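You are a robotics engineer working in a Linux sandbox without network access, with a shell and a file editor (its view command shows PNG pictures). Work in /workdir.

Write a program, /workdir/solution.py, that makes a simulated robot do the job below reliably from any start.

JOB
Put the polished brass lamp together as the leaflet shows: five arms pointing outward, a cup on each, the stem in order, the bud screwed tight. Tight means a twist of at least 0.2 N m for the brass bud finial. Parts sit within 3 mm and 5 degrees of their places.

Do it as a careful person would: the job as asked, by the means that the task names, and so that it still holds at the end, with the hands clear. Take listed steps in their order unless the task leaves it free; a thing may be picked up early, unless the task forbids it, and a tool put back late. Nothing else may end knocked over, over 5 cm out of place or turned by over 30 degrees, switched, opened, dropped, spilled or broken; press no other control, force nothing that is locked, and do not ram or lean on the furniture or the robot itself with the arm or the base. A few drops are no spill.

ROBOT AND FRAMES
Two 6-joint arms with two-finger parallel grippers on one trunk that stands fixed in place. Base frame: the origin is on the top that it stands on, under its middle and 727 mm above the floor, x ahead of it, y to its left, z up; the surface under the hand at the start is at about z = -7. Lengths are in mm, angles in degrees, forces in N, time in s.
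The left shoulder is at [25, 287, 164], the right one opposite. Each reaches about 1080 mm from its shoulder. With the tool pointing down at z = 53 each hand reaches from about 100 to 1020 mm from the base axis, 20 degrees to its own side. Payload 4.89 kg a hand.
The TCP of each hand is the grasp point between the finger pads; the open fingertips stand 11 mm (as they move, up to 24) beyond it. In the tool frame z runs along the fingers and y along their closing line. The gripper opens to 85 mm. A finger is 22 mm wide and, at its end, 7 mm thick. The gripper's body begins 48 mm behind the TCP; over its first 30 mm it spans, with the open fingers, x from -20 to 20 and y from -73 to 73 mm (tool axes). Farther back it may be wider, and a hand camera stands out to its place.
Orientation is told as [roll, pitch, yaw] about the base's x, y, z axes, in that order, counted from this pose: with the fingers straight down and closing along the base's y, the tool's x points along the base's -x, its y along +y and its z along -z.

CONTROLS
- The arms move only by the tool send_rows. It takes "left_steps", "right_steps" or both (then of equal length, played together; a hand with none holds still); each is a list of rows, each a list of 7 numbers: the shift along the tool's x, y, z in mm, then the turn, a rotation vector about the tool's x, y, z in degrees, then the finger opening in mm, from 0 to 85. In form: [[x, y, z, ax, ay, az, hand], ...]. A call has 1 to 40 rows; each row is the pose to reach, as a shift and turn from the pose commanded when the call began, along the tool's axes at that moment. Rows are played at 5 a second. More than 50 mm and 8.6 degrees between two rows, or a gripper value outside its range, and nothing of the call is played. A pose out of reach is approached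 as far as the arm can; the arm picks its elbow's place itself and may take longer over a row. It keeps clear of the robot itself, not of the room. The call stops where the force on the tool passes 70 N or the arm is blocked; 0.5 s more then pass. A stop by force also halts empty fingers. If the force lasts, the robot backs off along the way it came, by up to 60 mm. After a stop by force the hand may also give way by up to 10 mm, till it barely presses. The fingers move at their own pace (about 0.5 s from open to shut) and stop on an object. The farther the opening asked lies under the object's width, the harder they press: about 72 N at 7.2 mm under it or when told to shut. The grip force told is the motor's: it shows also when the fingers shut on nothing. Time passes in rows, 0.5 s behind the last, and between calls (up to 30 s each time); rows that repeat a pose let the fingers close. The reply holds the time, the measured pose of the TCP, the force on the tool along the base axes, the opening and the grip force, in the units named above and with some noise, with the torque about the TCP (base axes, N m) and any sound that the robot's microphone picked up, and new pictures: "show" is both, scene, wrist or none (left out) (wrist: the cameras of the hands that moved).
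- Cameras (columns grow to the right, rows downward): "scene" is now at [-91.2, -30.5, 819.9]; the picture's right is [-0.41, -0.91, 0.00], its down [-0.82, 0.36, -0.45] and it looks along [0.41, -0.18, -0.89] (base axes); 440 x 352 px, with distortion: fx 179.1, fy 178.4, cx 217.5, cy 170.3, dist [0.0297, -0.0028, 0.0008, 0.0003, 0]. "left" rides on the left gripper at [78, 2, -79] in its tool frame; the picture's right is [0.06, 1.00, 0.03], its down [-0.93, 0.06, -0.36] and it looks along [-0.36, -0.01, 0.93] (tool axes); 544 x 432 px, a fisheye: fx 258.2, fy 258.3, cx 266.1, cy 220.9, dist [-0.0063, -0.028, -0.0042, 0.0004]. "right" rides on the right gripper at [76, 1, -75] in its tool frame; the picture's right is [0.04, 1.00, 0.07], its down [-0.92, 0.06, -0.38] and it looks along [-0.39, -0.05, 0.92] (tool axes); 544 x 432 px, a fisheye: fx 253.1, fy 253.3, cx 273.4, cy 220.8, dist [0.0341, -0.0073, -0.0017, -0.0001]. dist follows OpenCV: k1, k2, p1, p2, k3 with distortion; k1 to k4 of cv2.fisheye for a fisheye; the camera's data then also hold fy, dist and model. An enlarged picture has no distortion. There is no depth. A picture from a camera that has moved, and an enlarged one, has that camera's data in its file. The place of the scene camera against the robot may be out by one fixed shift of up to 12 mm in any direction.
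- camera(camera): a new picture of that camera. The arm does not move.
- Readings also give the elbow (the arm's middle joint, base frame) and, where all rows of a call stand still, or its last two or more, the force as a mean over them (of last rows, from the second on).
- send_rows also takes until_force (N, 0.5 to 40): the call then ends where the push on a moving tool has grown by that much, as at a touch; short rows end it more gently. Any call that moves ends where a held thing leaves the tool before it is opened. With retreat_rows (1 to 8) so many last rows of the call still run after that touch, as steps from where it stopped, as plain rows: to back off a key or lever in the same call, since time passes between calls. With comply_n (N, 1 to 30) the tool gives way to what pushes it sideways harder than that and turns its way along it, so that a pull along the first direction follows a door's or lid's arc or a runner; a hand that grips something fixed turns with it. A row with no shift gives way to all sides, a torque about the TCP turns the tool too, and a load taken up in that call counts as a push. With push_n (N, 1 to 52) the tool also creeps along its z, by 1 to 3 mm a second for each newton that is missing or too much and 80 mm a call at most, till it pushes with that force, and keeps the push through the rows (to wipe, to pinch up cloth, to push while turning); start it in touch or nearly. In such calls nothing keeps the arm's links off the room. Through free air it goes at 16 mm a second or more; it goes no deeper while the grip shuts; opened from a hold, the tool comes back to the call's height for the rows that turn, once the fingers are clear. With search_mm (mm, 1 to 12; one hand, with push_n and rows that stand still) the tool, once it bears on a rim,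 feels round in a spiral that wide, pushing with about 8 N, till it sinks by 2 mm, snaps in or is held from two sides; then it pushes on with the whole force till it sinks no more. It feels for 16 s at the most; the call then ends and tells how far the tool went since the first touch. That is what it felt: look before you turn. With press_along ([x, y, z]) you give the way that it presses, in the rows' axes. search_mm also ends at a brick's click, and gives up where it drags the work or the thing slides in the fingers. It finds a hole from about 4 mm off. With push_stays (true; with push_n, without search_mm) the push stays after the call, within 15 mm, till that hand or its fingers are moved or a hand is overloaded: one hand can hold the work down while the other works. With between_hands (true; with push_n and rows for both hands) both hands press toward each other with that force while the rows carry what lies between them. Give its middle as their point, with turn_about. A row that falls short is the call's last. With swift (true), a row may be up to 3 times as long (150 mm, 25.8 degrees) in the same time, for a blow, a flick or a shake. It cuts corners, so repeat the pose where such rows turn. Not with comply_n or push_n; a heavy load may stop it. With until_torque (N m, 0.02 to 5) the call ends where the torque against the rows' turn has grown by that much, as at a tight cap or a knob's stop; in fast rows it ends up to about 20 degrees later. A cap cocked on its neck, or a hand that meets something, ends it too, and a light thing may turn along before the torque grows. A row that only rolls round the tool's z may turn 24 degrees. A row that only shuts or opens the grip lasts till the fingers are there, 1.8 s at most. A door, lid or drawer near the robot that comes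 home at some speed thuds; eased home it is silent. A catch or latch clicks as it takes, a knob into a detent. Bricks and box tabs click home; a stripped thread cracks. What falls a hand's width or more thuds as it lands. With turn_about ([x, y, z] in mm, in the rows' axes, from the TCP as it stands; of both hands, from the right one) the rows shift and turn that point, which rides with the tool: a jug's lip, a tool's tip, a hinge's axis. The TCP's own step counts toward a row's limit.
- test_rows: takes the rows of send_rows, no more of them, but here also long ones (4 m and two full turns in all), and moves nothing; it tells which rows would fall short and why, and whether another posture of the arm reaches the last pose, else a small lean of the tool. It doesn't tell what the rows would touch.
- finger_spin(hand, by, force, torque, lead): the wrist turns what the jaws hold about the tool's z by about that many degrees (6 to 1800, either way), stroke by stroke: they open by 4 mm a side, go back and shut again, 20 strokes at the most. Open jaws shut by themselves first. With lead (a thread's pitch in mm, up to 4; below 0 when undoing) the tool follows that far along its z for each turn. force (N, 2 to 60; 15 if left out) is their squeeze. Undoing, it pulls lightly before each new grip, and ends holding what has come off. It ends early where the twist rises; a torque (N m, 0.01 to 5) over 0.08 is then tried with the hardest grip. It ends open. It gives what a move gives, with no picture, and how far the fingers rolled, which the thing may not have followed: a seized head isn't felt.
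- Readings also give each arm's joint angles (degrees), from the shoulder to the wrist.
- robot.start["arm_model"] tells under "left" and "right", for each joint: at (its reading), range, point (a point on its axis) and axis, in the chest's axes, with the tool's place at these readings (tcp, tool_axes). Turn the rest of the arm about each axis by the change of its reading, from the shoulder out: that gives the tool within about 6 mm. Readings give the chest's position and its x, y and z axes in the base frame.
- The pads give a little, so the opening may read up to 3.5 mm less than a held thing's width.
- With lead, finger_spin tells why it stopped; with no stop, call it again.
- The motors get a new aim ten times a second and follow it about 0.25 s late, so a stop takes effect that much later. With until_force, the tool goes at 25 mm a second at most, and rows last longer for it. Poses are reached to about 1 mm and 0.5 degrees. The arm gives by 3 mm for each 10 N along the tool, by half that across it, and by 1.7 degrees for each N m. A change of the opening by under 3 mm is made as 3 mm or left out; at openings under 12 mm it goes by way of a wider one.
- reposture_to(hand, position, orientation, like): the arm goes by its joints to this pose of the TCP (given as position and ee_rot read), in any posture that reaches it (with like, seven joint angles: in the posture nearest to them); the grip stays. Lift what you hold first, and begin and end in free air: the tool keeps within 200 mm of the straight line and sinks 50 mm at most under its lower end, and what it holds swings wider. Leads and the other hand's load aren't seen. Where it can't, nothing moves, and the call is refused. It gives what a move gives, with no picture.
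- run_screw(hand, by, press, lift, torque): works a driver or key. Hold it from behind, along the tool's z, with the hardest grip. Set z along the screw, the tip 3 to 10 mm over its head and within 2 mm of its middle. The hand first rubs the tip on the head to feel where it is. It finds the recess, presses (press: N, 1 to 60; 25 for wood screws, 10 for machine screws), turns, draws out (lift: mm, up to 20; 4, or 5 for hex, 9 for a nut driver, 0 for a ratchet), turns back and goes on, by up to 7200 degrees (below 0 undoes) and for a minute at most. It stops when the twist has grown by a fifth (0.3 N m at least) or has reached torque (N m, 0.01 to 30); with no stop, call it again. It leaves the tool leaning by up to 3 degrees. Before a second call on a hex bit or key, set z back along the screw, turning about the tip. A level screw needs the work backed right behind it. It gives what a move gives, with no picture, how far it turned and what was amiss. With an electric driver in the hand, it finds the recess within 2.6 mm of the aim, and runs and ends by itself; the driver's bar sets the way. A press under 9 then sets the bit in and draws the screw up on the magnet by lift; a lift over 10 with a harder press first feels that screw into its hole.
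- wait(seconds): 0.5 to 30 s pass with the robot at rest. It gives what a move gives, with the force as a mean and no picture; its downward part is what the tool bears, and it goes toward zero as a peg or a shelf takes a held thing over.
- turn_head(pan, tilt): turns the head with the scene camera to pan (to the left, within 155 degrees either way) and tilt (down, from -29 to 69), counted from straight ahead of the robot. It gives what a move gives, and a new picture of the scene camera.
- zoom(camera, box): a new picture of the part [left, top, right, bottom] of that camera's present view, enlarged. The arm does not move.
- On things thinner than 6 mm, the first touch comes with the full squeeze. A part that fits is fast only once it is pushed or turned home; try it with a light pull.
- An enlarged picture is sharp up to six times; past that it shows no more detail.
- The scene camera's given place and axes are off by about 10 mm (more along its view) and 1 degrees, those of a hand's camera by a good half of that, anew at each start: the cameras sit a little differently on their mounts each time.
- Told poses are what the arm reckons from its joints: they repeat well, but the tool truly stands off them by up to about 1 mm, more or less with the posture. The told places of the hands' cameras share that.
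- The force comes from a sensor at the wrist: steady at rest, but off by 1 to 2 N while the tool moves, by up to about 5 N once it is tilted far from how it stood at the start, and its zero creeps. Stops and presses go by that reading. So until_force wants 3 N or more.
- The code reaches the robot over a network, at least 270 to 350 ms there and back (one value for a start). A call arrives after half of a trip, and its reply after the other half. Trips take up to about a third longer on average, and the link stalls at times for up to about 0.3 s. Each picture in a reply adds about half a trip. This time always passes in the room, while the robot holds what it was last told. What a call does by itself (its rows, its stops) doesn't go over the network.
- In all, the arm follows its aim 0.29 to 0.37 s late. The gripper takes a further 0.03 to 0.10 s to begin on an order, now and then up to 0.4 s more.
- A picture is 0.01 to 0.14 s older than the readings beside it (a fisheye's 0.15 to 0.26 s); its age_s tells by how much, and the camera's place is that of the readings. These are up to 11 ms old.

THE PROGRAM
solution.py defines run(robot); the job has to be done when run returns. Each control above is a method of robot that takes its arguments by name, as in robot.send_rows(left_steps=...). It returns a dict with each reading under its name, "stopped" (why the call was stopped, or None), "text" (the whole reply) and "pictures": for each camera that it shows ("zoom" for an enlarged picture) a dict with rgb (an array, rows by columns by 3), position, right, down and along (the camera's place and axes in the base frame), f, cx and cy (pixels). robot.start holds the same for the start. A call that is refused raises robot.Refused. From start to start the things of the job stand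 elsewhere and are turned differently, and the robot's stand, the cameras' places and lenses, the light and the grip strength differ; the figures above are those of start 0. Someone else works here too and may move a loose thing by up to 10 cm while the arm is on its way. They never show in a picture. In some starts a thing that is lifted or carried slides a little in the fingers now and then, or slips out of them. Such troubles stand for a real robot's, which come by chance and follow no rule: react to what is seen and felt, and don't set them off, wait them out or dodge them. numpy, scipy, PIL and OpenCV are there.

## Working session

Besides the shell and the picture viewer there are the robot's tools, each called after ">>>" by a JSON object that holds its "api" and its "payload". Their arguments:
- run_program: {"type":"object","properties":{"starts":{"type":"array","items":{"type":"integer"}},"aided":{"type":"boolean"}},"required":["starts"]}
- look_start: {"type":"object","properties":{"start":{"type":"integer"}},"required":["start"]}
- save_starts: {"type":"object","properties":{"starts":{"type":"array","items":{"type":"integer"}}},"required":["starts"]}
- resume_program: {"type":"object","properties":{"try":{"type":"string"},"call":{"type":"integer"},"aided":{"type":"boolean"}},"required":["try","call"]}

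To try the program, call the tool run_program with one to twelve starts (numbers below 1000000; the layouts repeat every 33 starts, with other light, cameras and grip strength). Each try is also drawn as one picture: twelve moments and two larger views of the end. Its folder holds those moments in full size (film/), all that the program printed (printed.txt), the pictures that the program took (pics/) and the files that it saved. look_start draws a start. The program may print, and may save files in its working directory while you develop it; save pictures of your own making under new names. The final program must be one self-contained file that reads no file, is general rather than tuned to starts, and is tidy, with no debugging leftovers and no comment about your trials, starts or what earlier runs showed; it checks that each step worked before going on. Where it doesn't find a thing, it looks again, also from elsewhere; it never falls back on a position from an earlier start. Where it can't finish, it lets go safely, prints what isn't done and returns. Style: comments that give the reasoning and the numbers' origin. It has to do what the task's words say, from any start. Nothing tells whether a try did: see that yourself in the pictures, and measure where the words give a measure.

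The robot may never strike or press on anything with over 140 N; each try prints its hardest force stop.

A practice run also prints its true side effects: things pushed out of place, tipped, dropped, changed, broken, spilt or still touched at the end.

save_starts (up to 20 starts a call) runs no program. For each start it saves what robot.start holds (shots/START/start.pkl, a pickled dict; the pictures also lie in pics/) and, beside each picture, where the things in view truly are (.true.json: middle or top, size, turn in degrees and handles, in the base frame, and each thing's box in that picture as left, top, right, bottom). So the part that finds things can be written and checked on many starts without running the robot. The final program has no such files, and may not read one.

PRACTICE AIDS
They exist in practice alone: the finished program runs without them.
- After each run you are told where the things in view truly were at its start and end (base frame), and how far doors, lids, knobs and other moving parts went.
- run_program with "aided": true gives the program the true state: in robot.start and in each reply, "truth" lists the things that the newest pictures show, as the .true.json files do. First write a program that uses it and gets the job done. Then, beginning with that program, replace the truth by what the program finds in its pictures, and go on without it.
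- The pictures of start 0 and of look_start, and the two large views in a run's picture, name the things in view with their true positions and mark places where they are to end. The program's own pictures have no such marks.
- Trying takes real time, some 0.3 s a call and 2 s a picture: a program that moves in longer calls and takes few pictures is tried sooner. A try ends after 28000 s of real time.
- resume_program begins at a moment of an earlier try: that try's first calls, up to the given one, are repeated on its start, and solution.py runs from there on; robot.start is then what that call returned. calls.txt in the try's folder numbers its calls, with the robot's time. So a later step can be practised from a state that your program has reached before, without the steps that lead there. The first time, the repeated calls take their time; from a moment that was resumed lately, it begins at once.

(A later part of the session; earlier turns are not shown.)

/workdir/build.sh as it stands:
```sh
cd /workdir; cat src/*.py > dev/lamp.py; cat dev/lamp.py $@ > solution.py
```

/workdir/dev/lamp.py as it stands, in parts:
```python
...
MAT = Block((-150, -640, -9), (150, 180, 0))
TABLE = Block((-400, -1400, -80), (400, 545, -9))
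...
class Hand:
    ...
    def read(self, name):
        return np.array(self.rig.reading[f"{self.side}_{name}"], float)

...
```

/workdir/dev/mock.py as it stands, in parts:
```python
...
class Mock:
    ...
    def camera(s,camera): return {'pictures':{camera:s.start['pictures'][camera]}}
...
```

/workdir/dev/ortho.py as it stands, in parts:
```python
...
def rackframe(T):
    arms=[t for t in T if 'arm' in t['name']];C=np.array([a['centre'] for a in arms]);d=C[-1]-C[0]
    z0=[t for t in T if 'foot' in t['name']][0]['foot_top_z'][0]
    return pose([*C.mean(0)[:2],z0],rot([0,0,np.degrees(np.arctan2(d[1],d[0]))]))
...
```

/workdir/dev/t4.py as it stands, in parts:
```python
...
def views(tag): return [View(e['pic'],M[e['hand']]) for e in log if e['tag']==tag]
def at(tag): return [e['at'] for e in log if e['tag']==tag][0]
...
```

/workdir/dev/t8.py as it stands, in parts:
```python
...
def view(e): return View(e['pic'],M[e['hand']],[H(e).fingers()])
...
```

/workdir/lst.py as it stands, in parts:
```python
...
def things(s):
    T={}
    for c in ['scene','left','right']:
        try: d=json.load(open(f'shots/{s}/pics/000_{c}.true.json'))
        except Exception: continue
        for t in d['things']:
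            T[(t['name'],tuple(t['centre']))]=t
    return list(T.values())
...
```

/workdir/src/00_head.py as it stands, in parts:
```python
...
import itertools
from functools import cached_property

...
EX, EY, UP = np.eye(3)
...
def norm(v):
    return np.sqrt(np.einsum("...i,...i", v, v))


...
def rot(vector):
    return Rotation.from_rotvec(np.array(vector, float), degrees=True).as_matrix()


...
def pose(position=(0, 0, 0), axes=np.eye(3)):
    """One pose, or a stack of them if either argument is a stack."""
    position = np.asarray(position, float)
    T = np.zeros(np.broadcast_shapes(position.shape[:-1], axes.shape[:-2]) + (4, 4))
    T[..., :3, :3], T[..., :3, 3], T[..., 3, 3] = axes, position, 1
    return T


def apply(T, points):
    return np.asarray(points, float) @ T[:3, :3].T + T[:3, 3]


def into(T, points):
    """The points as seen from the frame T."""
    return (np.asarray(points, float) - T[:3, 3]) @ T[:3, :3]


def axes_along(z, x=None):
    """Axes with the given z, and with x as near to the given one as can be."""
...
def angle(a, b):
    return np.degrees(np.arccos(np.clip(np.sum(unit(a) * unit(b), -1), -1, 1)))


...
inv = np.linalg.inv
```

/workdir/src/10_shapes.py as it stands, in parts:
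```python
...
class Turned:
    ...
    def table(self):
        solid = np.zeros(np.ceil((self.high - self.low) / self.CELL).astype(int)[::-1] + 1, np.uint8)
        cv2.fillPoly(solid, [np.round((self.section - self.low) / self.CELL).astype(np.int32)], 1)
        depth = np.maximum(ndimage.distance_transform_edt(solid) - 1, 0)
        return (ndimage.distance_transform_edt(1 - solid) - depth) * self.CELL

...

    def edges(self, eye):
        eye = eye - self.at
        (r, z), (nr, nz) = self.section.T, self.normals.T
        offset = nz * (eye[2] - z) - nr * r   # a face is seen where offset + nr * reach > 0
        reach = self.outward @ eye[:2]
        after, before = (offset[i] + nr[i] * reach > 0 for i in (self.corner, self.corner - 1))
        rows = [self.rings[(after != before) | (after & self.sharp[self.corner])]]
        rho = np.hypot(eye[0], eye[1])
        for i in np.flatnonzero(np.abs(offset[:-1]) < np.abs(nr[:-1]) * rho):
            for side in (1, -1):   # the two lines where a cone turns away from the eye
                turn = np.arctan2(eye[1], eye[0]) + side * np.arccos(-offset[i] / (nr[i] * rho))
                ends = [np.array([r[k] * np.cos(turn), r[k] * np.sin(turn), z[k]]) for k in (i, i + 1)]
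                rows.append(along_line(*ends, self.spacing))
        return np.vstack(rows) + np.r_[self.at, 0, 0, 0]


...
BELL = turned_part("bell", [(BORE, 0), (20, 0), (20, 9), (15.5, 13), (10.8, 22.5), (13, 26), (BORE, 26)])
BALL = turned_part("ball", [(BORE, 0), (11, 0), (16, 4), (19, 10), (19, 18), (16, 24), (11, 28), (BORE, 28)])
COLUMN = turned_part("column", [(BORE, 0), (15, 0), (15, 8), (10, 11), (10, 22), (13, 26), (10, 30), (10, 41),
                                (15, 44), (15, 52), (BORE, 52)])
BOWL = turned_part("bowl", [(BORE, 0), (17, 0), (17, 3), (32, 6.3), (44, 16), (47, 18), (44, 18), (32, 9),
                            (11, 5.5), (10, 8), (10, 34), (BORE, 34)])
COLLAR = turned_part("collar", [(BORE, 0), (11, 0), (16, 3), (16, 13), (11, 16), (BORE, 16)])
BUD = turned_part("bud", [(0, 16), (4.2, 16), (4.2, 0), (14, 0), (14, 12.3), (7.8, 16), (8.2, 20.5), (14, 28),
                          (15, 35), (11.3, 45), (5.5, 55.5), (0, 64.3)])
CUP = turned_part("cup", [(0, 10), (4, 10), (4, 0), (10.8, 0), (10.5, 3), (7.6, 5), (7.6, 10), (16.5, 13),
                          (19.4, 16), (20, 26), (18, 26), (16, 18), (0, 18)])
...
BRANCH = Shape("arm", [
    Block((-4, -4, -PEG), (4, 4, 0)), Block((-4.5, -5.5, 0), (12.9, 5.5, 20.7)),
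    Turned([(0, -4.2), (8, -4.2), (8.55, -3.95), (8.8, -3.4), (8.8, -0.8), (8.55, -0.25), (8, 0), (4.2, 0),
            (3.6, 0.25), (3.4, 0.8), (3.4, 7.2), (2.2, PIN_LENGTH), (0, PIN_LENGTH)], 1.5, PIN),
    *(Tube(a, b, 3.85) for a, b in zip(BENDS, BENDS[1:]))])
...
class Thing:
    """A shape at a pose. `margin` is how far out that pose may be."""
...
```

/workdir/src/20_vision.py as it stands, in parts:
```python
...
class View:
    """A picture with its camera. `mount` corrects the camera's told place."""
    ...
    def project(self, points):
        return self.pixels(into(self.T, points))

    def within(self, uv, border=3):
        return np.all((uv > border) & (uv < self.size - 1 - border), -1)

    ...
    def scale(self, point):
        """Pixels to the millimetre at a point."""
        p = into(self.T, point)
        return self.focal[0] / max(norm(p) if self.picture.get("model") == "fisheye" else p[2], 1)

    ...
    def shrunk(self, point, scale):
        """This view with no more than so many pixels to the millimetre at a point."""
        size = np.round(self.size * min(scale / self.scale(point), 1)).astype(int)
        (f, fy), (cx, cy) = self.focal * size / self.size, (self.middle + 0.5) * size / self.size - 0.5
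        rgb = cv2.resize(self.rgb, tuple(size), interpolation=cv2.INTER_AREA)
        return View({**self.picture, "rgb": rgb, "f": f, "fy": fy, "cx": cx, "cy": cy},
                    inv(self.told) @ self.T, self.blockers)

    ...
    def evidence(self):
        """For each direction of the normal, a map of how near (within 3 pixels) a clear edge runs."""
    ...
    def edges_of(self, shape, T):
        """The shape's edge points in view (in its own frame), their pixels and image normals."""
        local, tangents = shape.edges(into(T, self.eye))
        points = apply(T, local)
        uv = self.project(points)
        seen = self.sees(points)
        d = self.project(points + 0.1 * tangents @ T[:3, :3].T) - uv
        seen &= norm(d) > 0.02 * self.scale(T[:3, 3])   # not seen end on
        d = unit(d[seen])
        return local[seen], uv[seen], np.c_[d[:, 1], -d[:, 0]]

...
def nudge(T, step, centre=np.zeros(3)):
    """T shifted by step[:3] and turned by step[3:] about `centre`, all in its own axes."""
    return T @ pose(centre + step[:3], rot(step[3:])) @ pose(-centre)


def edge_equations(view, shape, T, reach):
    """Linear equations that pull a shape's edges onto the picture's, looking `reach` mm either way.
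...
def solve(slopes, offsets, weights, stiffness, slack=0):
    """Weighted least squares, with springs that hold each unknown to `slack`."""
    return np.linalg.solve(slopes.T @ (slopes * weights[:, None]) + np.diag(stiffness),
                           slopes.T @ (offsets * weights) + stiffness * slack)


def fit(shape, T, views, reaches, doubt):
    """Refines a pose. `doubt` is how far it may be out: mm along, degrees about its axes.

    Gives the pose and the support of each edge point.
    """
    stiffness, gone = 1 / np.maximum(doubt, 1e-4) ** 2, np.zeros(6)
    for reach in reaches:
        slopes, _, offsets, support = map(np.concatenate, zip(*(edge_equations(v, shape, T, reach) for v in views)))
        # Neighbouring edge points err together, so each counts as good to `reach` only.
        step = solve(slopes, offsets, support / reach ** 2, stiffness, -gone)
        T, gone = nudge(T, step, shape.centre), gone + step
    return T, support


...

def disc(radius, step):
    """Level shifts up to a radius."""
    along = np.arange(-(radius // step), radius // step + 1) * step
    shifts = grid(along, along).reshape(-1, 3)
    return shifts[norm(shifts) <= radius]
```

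View /workdir/pics/m0.png

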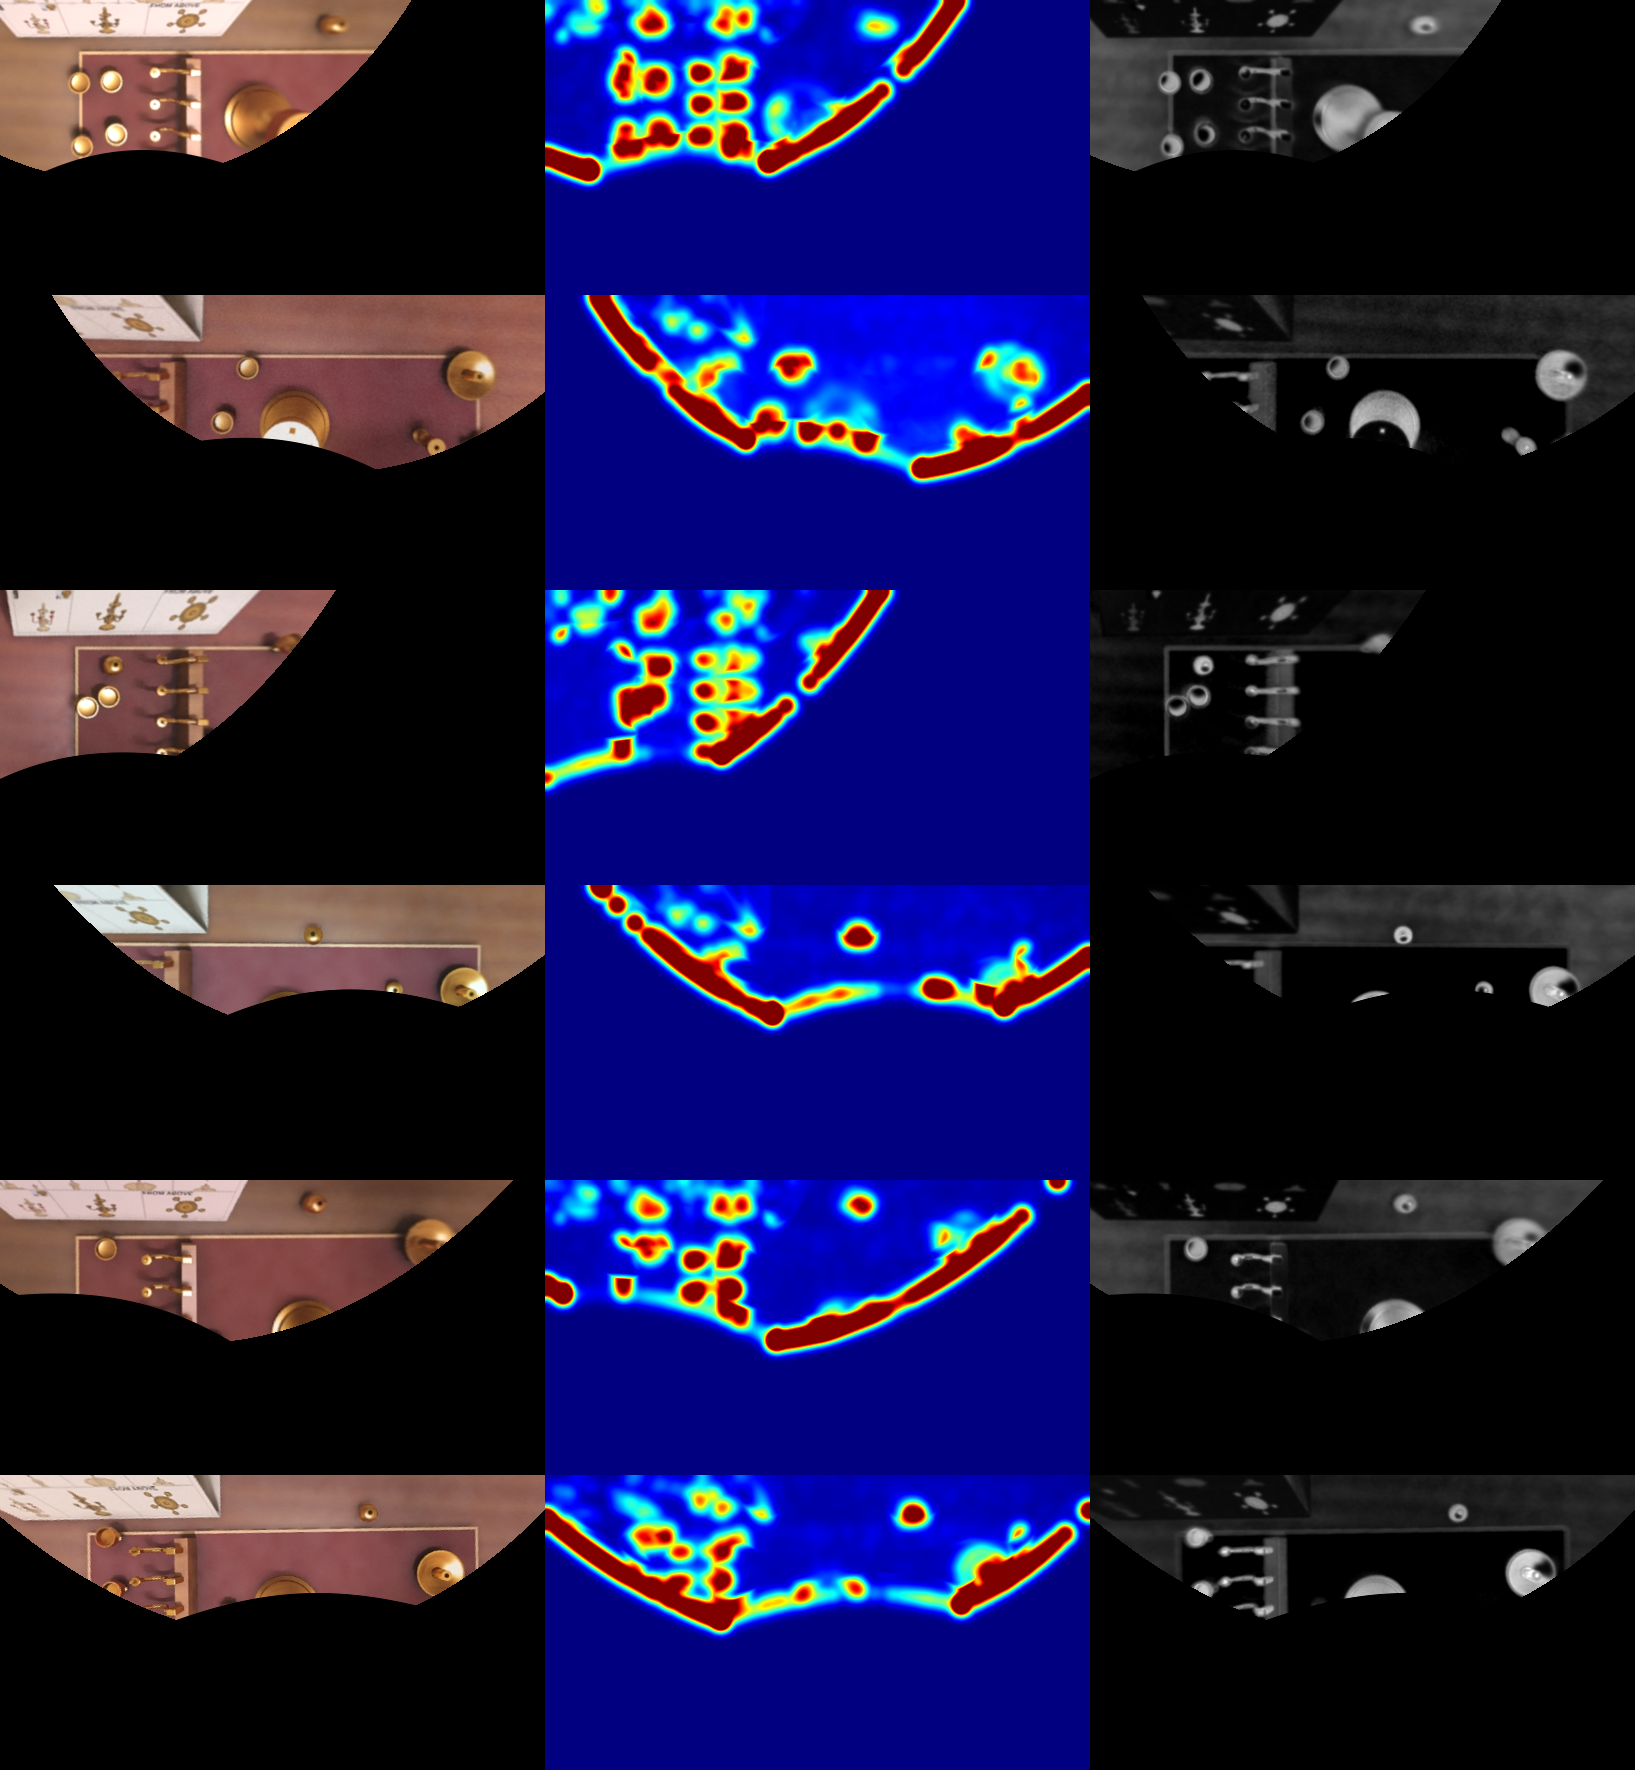

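```bash
cd /workdir && python3 - <<'E'
import re
p='src/20_vision.py';s=open(p).read()
a=s.index('def fit(');b=s.index('def disc(')
s=s[:a]+'''def fit(shape, T, views, reaches, doubt, axes=np.eye(3)):
    """Refines a pose. `doubt` is how far it may be out: mm along, degrees about the given axes.

    Gives the pose and the support of each edge point.
    """
    stiffness, gone = 1 / np.maximum(doubt, 1e-4) ** 2, np.zeros(6)
    for reach in reaches:
        slopes, _, offsets, support = map(np.concatenate, zip(*(edge_equations(v, shape, T, reach) for v in views)))
        to_own = np.kron(np.eye(2), T[:3, :3].T @ axes)
        # Neighbouring edge points err together, so each counts as good to `reach` only.
        step = solve(slopes @ to_own, offsets, support / reach ** 2, stiffness, -gone)
        T, gone = nudge(T, to_own @ step, shape.centre), gone + step
    return T, support


def sweep(view, shape, poses, shifts):
    """Slides a shape's edges over a coarse view. Gives for each pose the best score and shifted pose.

    The poses must have the shape's centre in common.
    """
    centre = apply(poses[0], shape.centre)
    shifts = shifts[view.within(view.project(centre + shifts))]
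    slides, results = (view.project(centre + shifts) - view.project(centre) + 0.5).T, []
    for T in poses:
        _, uv, normals = view.edges_of(shape, T)
        if len(uv) < 15 or not len(shifts):
            continue
        uv, normals = (x[::1 + len(x) // 140] for x in (uv, normals))
        bins = np.round(np.arctan2(normals[:, 1], normals[:, 0]) / np.pi * view.BINS).astype(int) % view.BINS
        u, v = (np.clip(uv[:, k, None] + slides[k], 0, view.size[k] - 1).astype(int) for k in (0, 1))
        scores = view.evidence[bins[:, None], v, u].sum(0) / (len(uv) + 10)   # few points prove little
        results.append((scores.max(), pose(shifts[scores.argmax()]) @ T))
    return sorted(results, key=lambda result: -result[0])


'''+s[b:]
s=s.replace('''        return View({**self.picture, "rgb": rgb, "f": f, "fy": fy, "cx": cx, "cy": cy},
                    inv(self.told) @ self.T, self.blockers)''','''        return View({**self.picture, "rgb": rgb, "f": f, "fy": fy, "cx": cx, "cy": cy}, inv(self.told) @ self.T)''')
s=s.replace("shape.edges(into(T, self.eye))","shape.edges(tuple(into(T, self.eye).round()))")
open(p,'w').write(s)
p='src/10_shapes.py';s=open(p).read()
s=s.replace('''    def edges(self, eye):
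        """Points and tangents of the edges that the part itself doesn't hide."""
''','''    @lru_cache(256)
    def edges(self, eye):
        """Points and tangents of the edges that the part itself doesn't hide."""
        eye = np.array(eye)
''')
open(p,'w').write(s)
p='src/00_head.py';s=open(p).read()
s=s.replace("import cached_property","import cached_property, lru_cache");open(p,'w').write(s)
E
cat >> src/50_find.py <<'E'


TWO_ENDED = (BALL, COLUMN, COLLAR)   # these are the same either way up


def attitudes(shape, sight):
    """The ways that a loose part may lie, about 15 degrees apart. `sight` points to the camera."""
    if shape is BRANCH:   # on either side; it rests on its plate's rim, which tips it by 3 degrees
        return [rot(turn * UP) @ rot(-3 * EY) @ rot(side * EX) for turn in range(0, 360, 10) for side in (90, -90)]
    return [axes_along(sight) @ rot(roll * UP) @ rot(aspect * EY)
            for aspect in range(0, 91 if shape in TWO_ENDED else 181, 15)
            for roll in np.linspace(0, 360, max(round(24 * np.sin(np.radians(aspect))), 1), endpoint=False)]


def height_over_ground(bench, points):
    p = into(bench, points)
    on_mat = np.all((p[..., :2] > MAT.low[:2]) & (p[..., :2] < MAT.high[:2]), -1)
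    return p[..., 2] - np.where(on_mat, 0, TABLE.high[2])


def settled(bench, shape, T, eye):
    """The pose slid along the line of sight until the part rests on the mat or the table."""
    sight = eye - apply(T, shape.centre)
    for _ in range(2):
        T = pose(-sight / sight[2] * height_over_ground(bench, apply(T, shape.skin)).min()) @ T
    return T


def fit_lying(bench, shape, T, views, reaches=(3, 2, 1.5, 1, 0.7, 0.7), lean=10):
    """Refines the pose of a part that rests on the bench."""
    for reach in reaches:
        T, support = fit(shape, settled(bench, shape, T, views[0].eye), views, [reach], (3, 3, 0.1, lean, lean, lean))
    return T, support


def recognise(bench, view, place, radius, kinds):
    """Which of the kinds may lie within `radius` of a place, and how: a list of (support, Thing)."""
    found = []
    for shape in kinds:
        coarse = view.shrunk(place, 24 / min(shape.radius, 35))
        poses = pose(place, np.array(attitudes(shape, view.eye - place))) @ pose(-shape.centre)
        shifts = disc(radius, 1.5 / coarse.scale(place))
        for rank, (score, T) in enumerate(sweep(coarse, shape, poses, shifts)[:5]):
            T, support = fit_lying(bench, shape, T, [view])
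            found.append((support, Thing(shape, T), rank, score))
        for score, T in sweep(coarse, shape, [pose(place - shape.centre)], shifts):
            T, support = fit_lying(bench, shape, T, [view], lean=0)
            found.append((support, Thing(shape, T), -1, score))
    return found
E
sh build.sh; cat > dev/t13.py <<'E'
from t4 import *
from lst import things
from ortho import rackframe
B=rackframe(things(2));rng=np.random.default_rng(0);K=(BELL,BALL,COLUMN,BOWL,COLLAR,BUD,CUP)
for sh in K:
    for v in views(sh.name):
        c=apply(at(sh.name),sh.centre);el=90-angle(v.eye-c,UP)
        if el<30: continue
        p=c+(v.eye-c)/(v.eye-c)[2]*(B[2,3]+12-c[2])+np.r_[rng.uniform(-8,8,2),0]
        t=time.time();F=recognise(B,v,p,20,K);F.sort(key=lambda f:-f[0].mean())
        seen=[];out=''
        for s,th,r,sc in F:
            if any(o.shape is th.shape and angle(o.axis,th.axis)<15 for o in seen): continue
            seen.append(th)
            if len(seen)<5: out+='%s t%d r%d %.2f n%d c%.2f d%.0f| '%(th.shape.name,angle(th.axis,UP),r,s.mean(),len(s),sc,norm(th.centre-c))
        print(sh.name,round(el),'%.1fs'%(time.time()-t),out)
E
python3 dev/t13.py
```

```text
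left [325.36  -5.62   8.51] -98.01099245126767 [-3.73  1.22  6.17] [-0.39 -0.1  -0.44] 0.8503807902846057
right [324.69  -5.35   8.15] -98.09679306237582 [ -2.27  -0.68 -13.05] [-0.18  0.13 -0.21] 0.8395376244447793
bell 40 1.1s bell t0 r2 0.89 n170 c0.60 d0| cup t178 r1 0.51 n151 c0.58 d1| bud t44 r1 0.49 n73 c0.62 d34| collar t9 r0 0.44 n99 c0.47 d8| 
bell 65 0.9s bell t0 r-1 0.91 n149 c0.79 d1| ball t4 r0 0.64 n88 c0.79 d3| ball t29 r2 0.58 n86 c0.71 d7| ball t50 r3 0.54 n93 c0.70 d8| 
bell 88 0.9s bell t0 r0 0.96 n131 c0.87 d1| ball t0 r-1 0.87 n87 c0.77 d1| bud t6 r1 0.66 n67 c0.77 d18| collar t0 r-1 0.64 n77 c0.70 d5| 
ball 40 1.0s ball t0 r-1 0.91 n94 c0.83 d0| bud t48 r2 0.42 n74 c0.70 d23| column t55 r2 0.42 n130 c0.56 d18| ball t37 r1 0.41 n92 c0.75 d5| 
ball 65 1.0s ball t0 r0 0.94 n88 c0.83 d1| bowl t160 r0 0.69 n108 c0.75 d8| bud t23 r0 0.60 n73 c0.69 d21| bud t26 r3 0.57 n80 c0.64 d21| 
ball 88 1.0s ball t0 r-1 0.95 n87 c0.84 d1| ball t34 r1 0.71 n88 c0.76 d4| bell t0 r0 0.67 n132 c0.70 d1| bud t175 r0 0.66 n86 c0.72 d16| 
column 40 1.0s column t0 r0 0.89 n230 c0.52 d1| bud t25 r1 0.38 n116 c0.56 d20| bell t177 r4 0.38 n177 c0.41 d41| ball t83 r2 0.36 n69 c0.44 d7| 
column 66 1.0s column t0 r2 0.87 n185 c0.65 d1| bud t151 r0 0.56 n76 c0.77 d14| bud t168 r1 0.54 n129 c0.69 d5| column t27 r0 0.49 n79 c0.80 d14| 
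column 89 0.9s column t0 r-1 0.90 n79 c0.72 d0| bud t177 r4 0.58 n88 c0.55 d4| ball t58 r2 0.42 n94 c0.69 d7| ball t4 r0 0.36 n85 c0.76 d11| 
bowl 40 1.0s bowl t0 r0 0.85 n248 c0.67 d0| ball t89 r3 0.36 n76 c0.35 d6| bell t87 r4 0.31 n146 c0.38 d10| bowl t175 r3 0.27 n283 c0.60 d3| 
bowl 65 0.9s bowl t0 r-1 0.87 n244 c0.74 d1| bud t31 r0 0.39 n66 c0.56 d17| cup t111 r1 0.34 n144 c0.44 d15| collar t66 r0 0.32 n111 c0.47 d1| 
bowl 89 0.9s bowl t0 r0 0.94 n226 c0.84 d0| cup t151 r3 0.48 n154 c0.55 d7| bowl t16 r1 0.42 n244 c0.73 d4| bud t5 r4 0.41 n71 c0.55 d15| 
collar 39 1.0s collar t0 r1 0.98 n99 c0.64 d0| ball t41 r4 0.50 n61 c0.47 d15| bowl t53 r0 0.46 n81 c0.57 d45| bud t50 r2 0.44 n73 c0.68 d35| 
collar 64 0.9s collar t0 r1 0.95 n102 c0.73 d0| bud t28 r1 0.52 n65 c0.79 d27| ball t97 r3 0.43 n77 c0.55 d14| ball t107 r0 0.39 n78 c0.57 d13| 
collar 87 0.9s collar t0 r-1 0.96 n76 c0.82 d0| bud t4 r1 0.66 n61 c0.79 d23| ball t84 r4 0.43 n81 c0.49 d12| ball t78 r1 0.43 n79 c0.49 d12| 
bud 40 1.0s bud t87 r2 0.63 n149 c0.52 d3| ball t121 r2 0.38 n88 c0.41 d14| bud t117 r0 0.38 n173 c0.53 d4| bell t54 r3 0.37 n118 c0.42 d48| 
bud 65 1.0s bud t88 r0 0.89 n155 c0.63 d3| column t21 r0 0.42 n89 c0.42 d17| bud t69 r1 0.39 n141 c0.53 d12| collar t112 r3 0.36 n107 c0.45 d18| 
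bud 88 0.9s bud t88 r1 0.89 n122 c0.62 d3| ball t86 r3 0.44 n61 c0.36 d9| ball t93 r4 0.44 n61 c0.36 d9| cup t92 r4 0.42 n142 c0.42 d11| 
cup 40 1.0s cup t0 r-1 0.81 n224 c0.73 d1| bell t179 r2 0.63 n158 c0.64 d1| ball t25 r4 0.49 n85 c0.59 d6| collar t108 r0 0.47 n98 c0.54 d11| 
cup 65 1.0s cup t0 r4 0.87 n200 c0.70 d0| bell t179 r2 0.81 n113 c0.70 d0| bud t30 r3 0.63 n67 c0.62 d22| bud t37 r2 0.55 n93 c0.63 d21| 
cup 87 0.9s cup t0 r1 0.96 n170 c0.84 d0| bud t0 r-1 0.70 n47 c0.75 d17| bell t155 r2 0.65 n113 c0.77 d5| bowl t169 r2 0.61 n132 c0.70 d6| 
```

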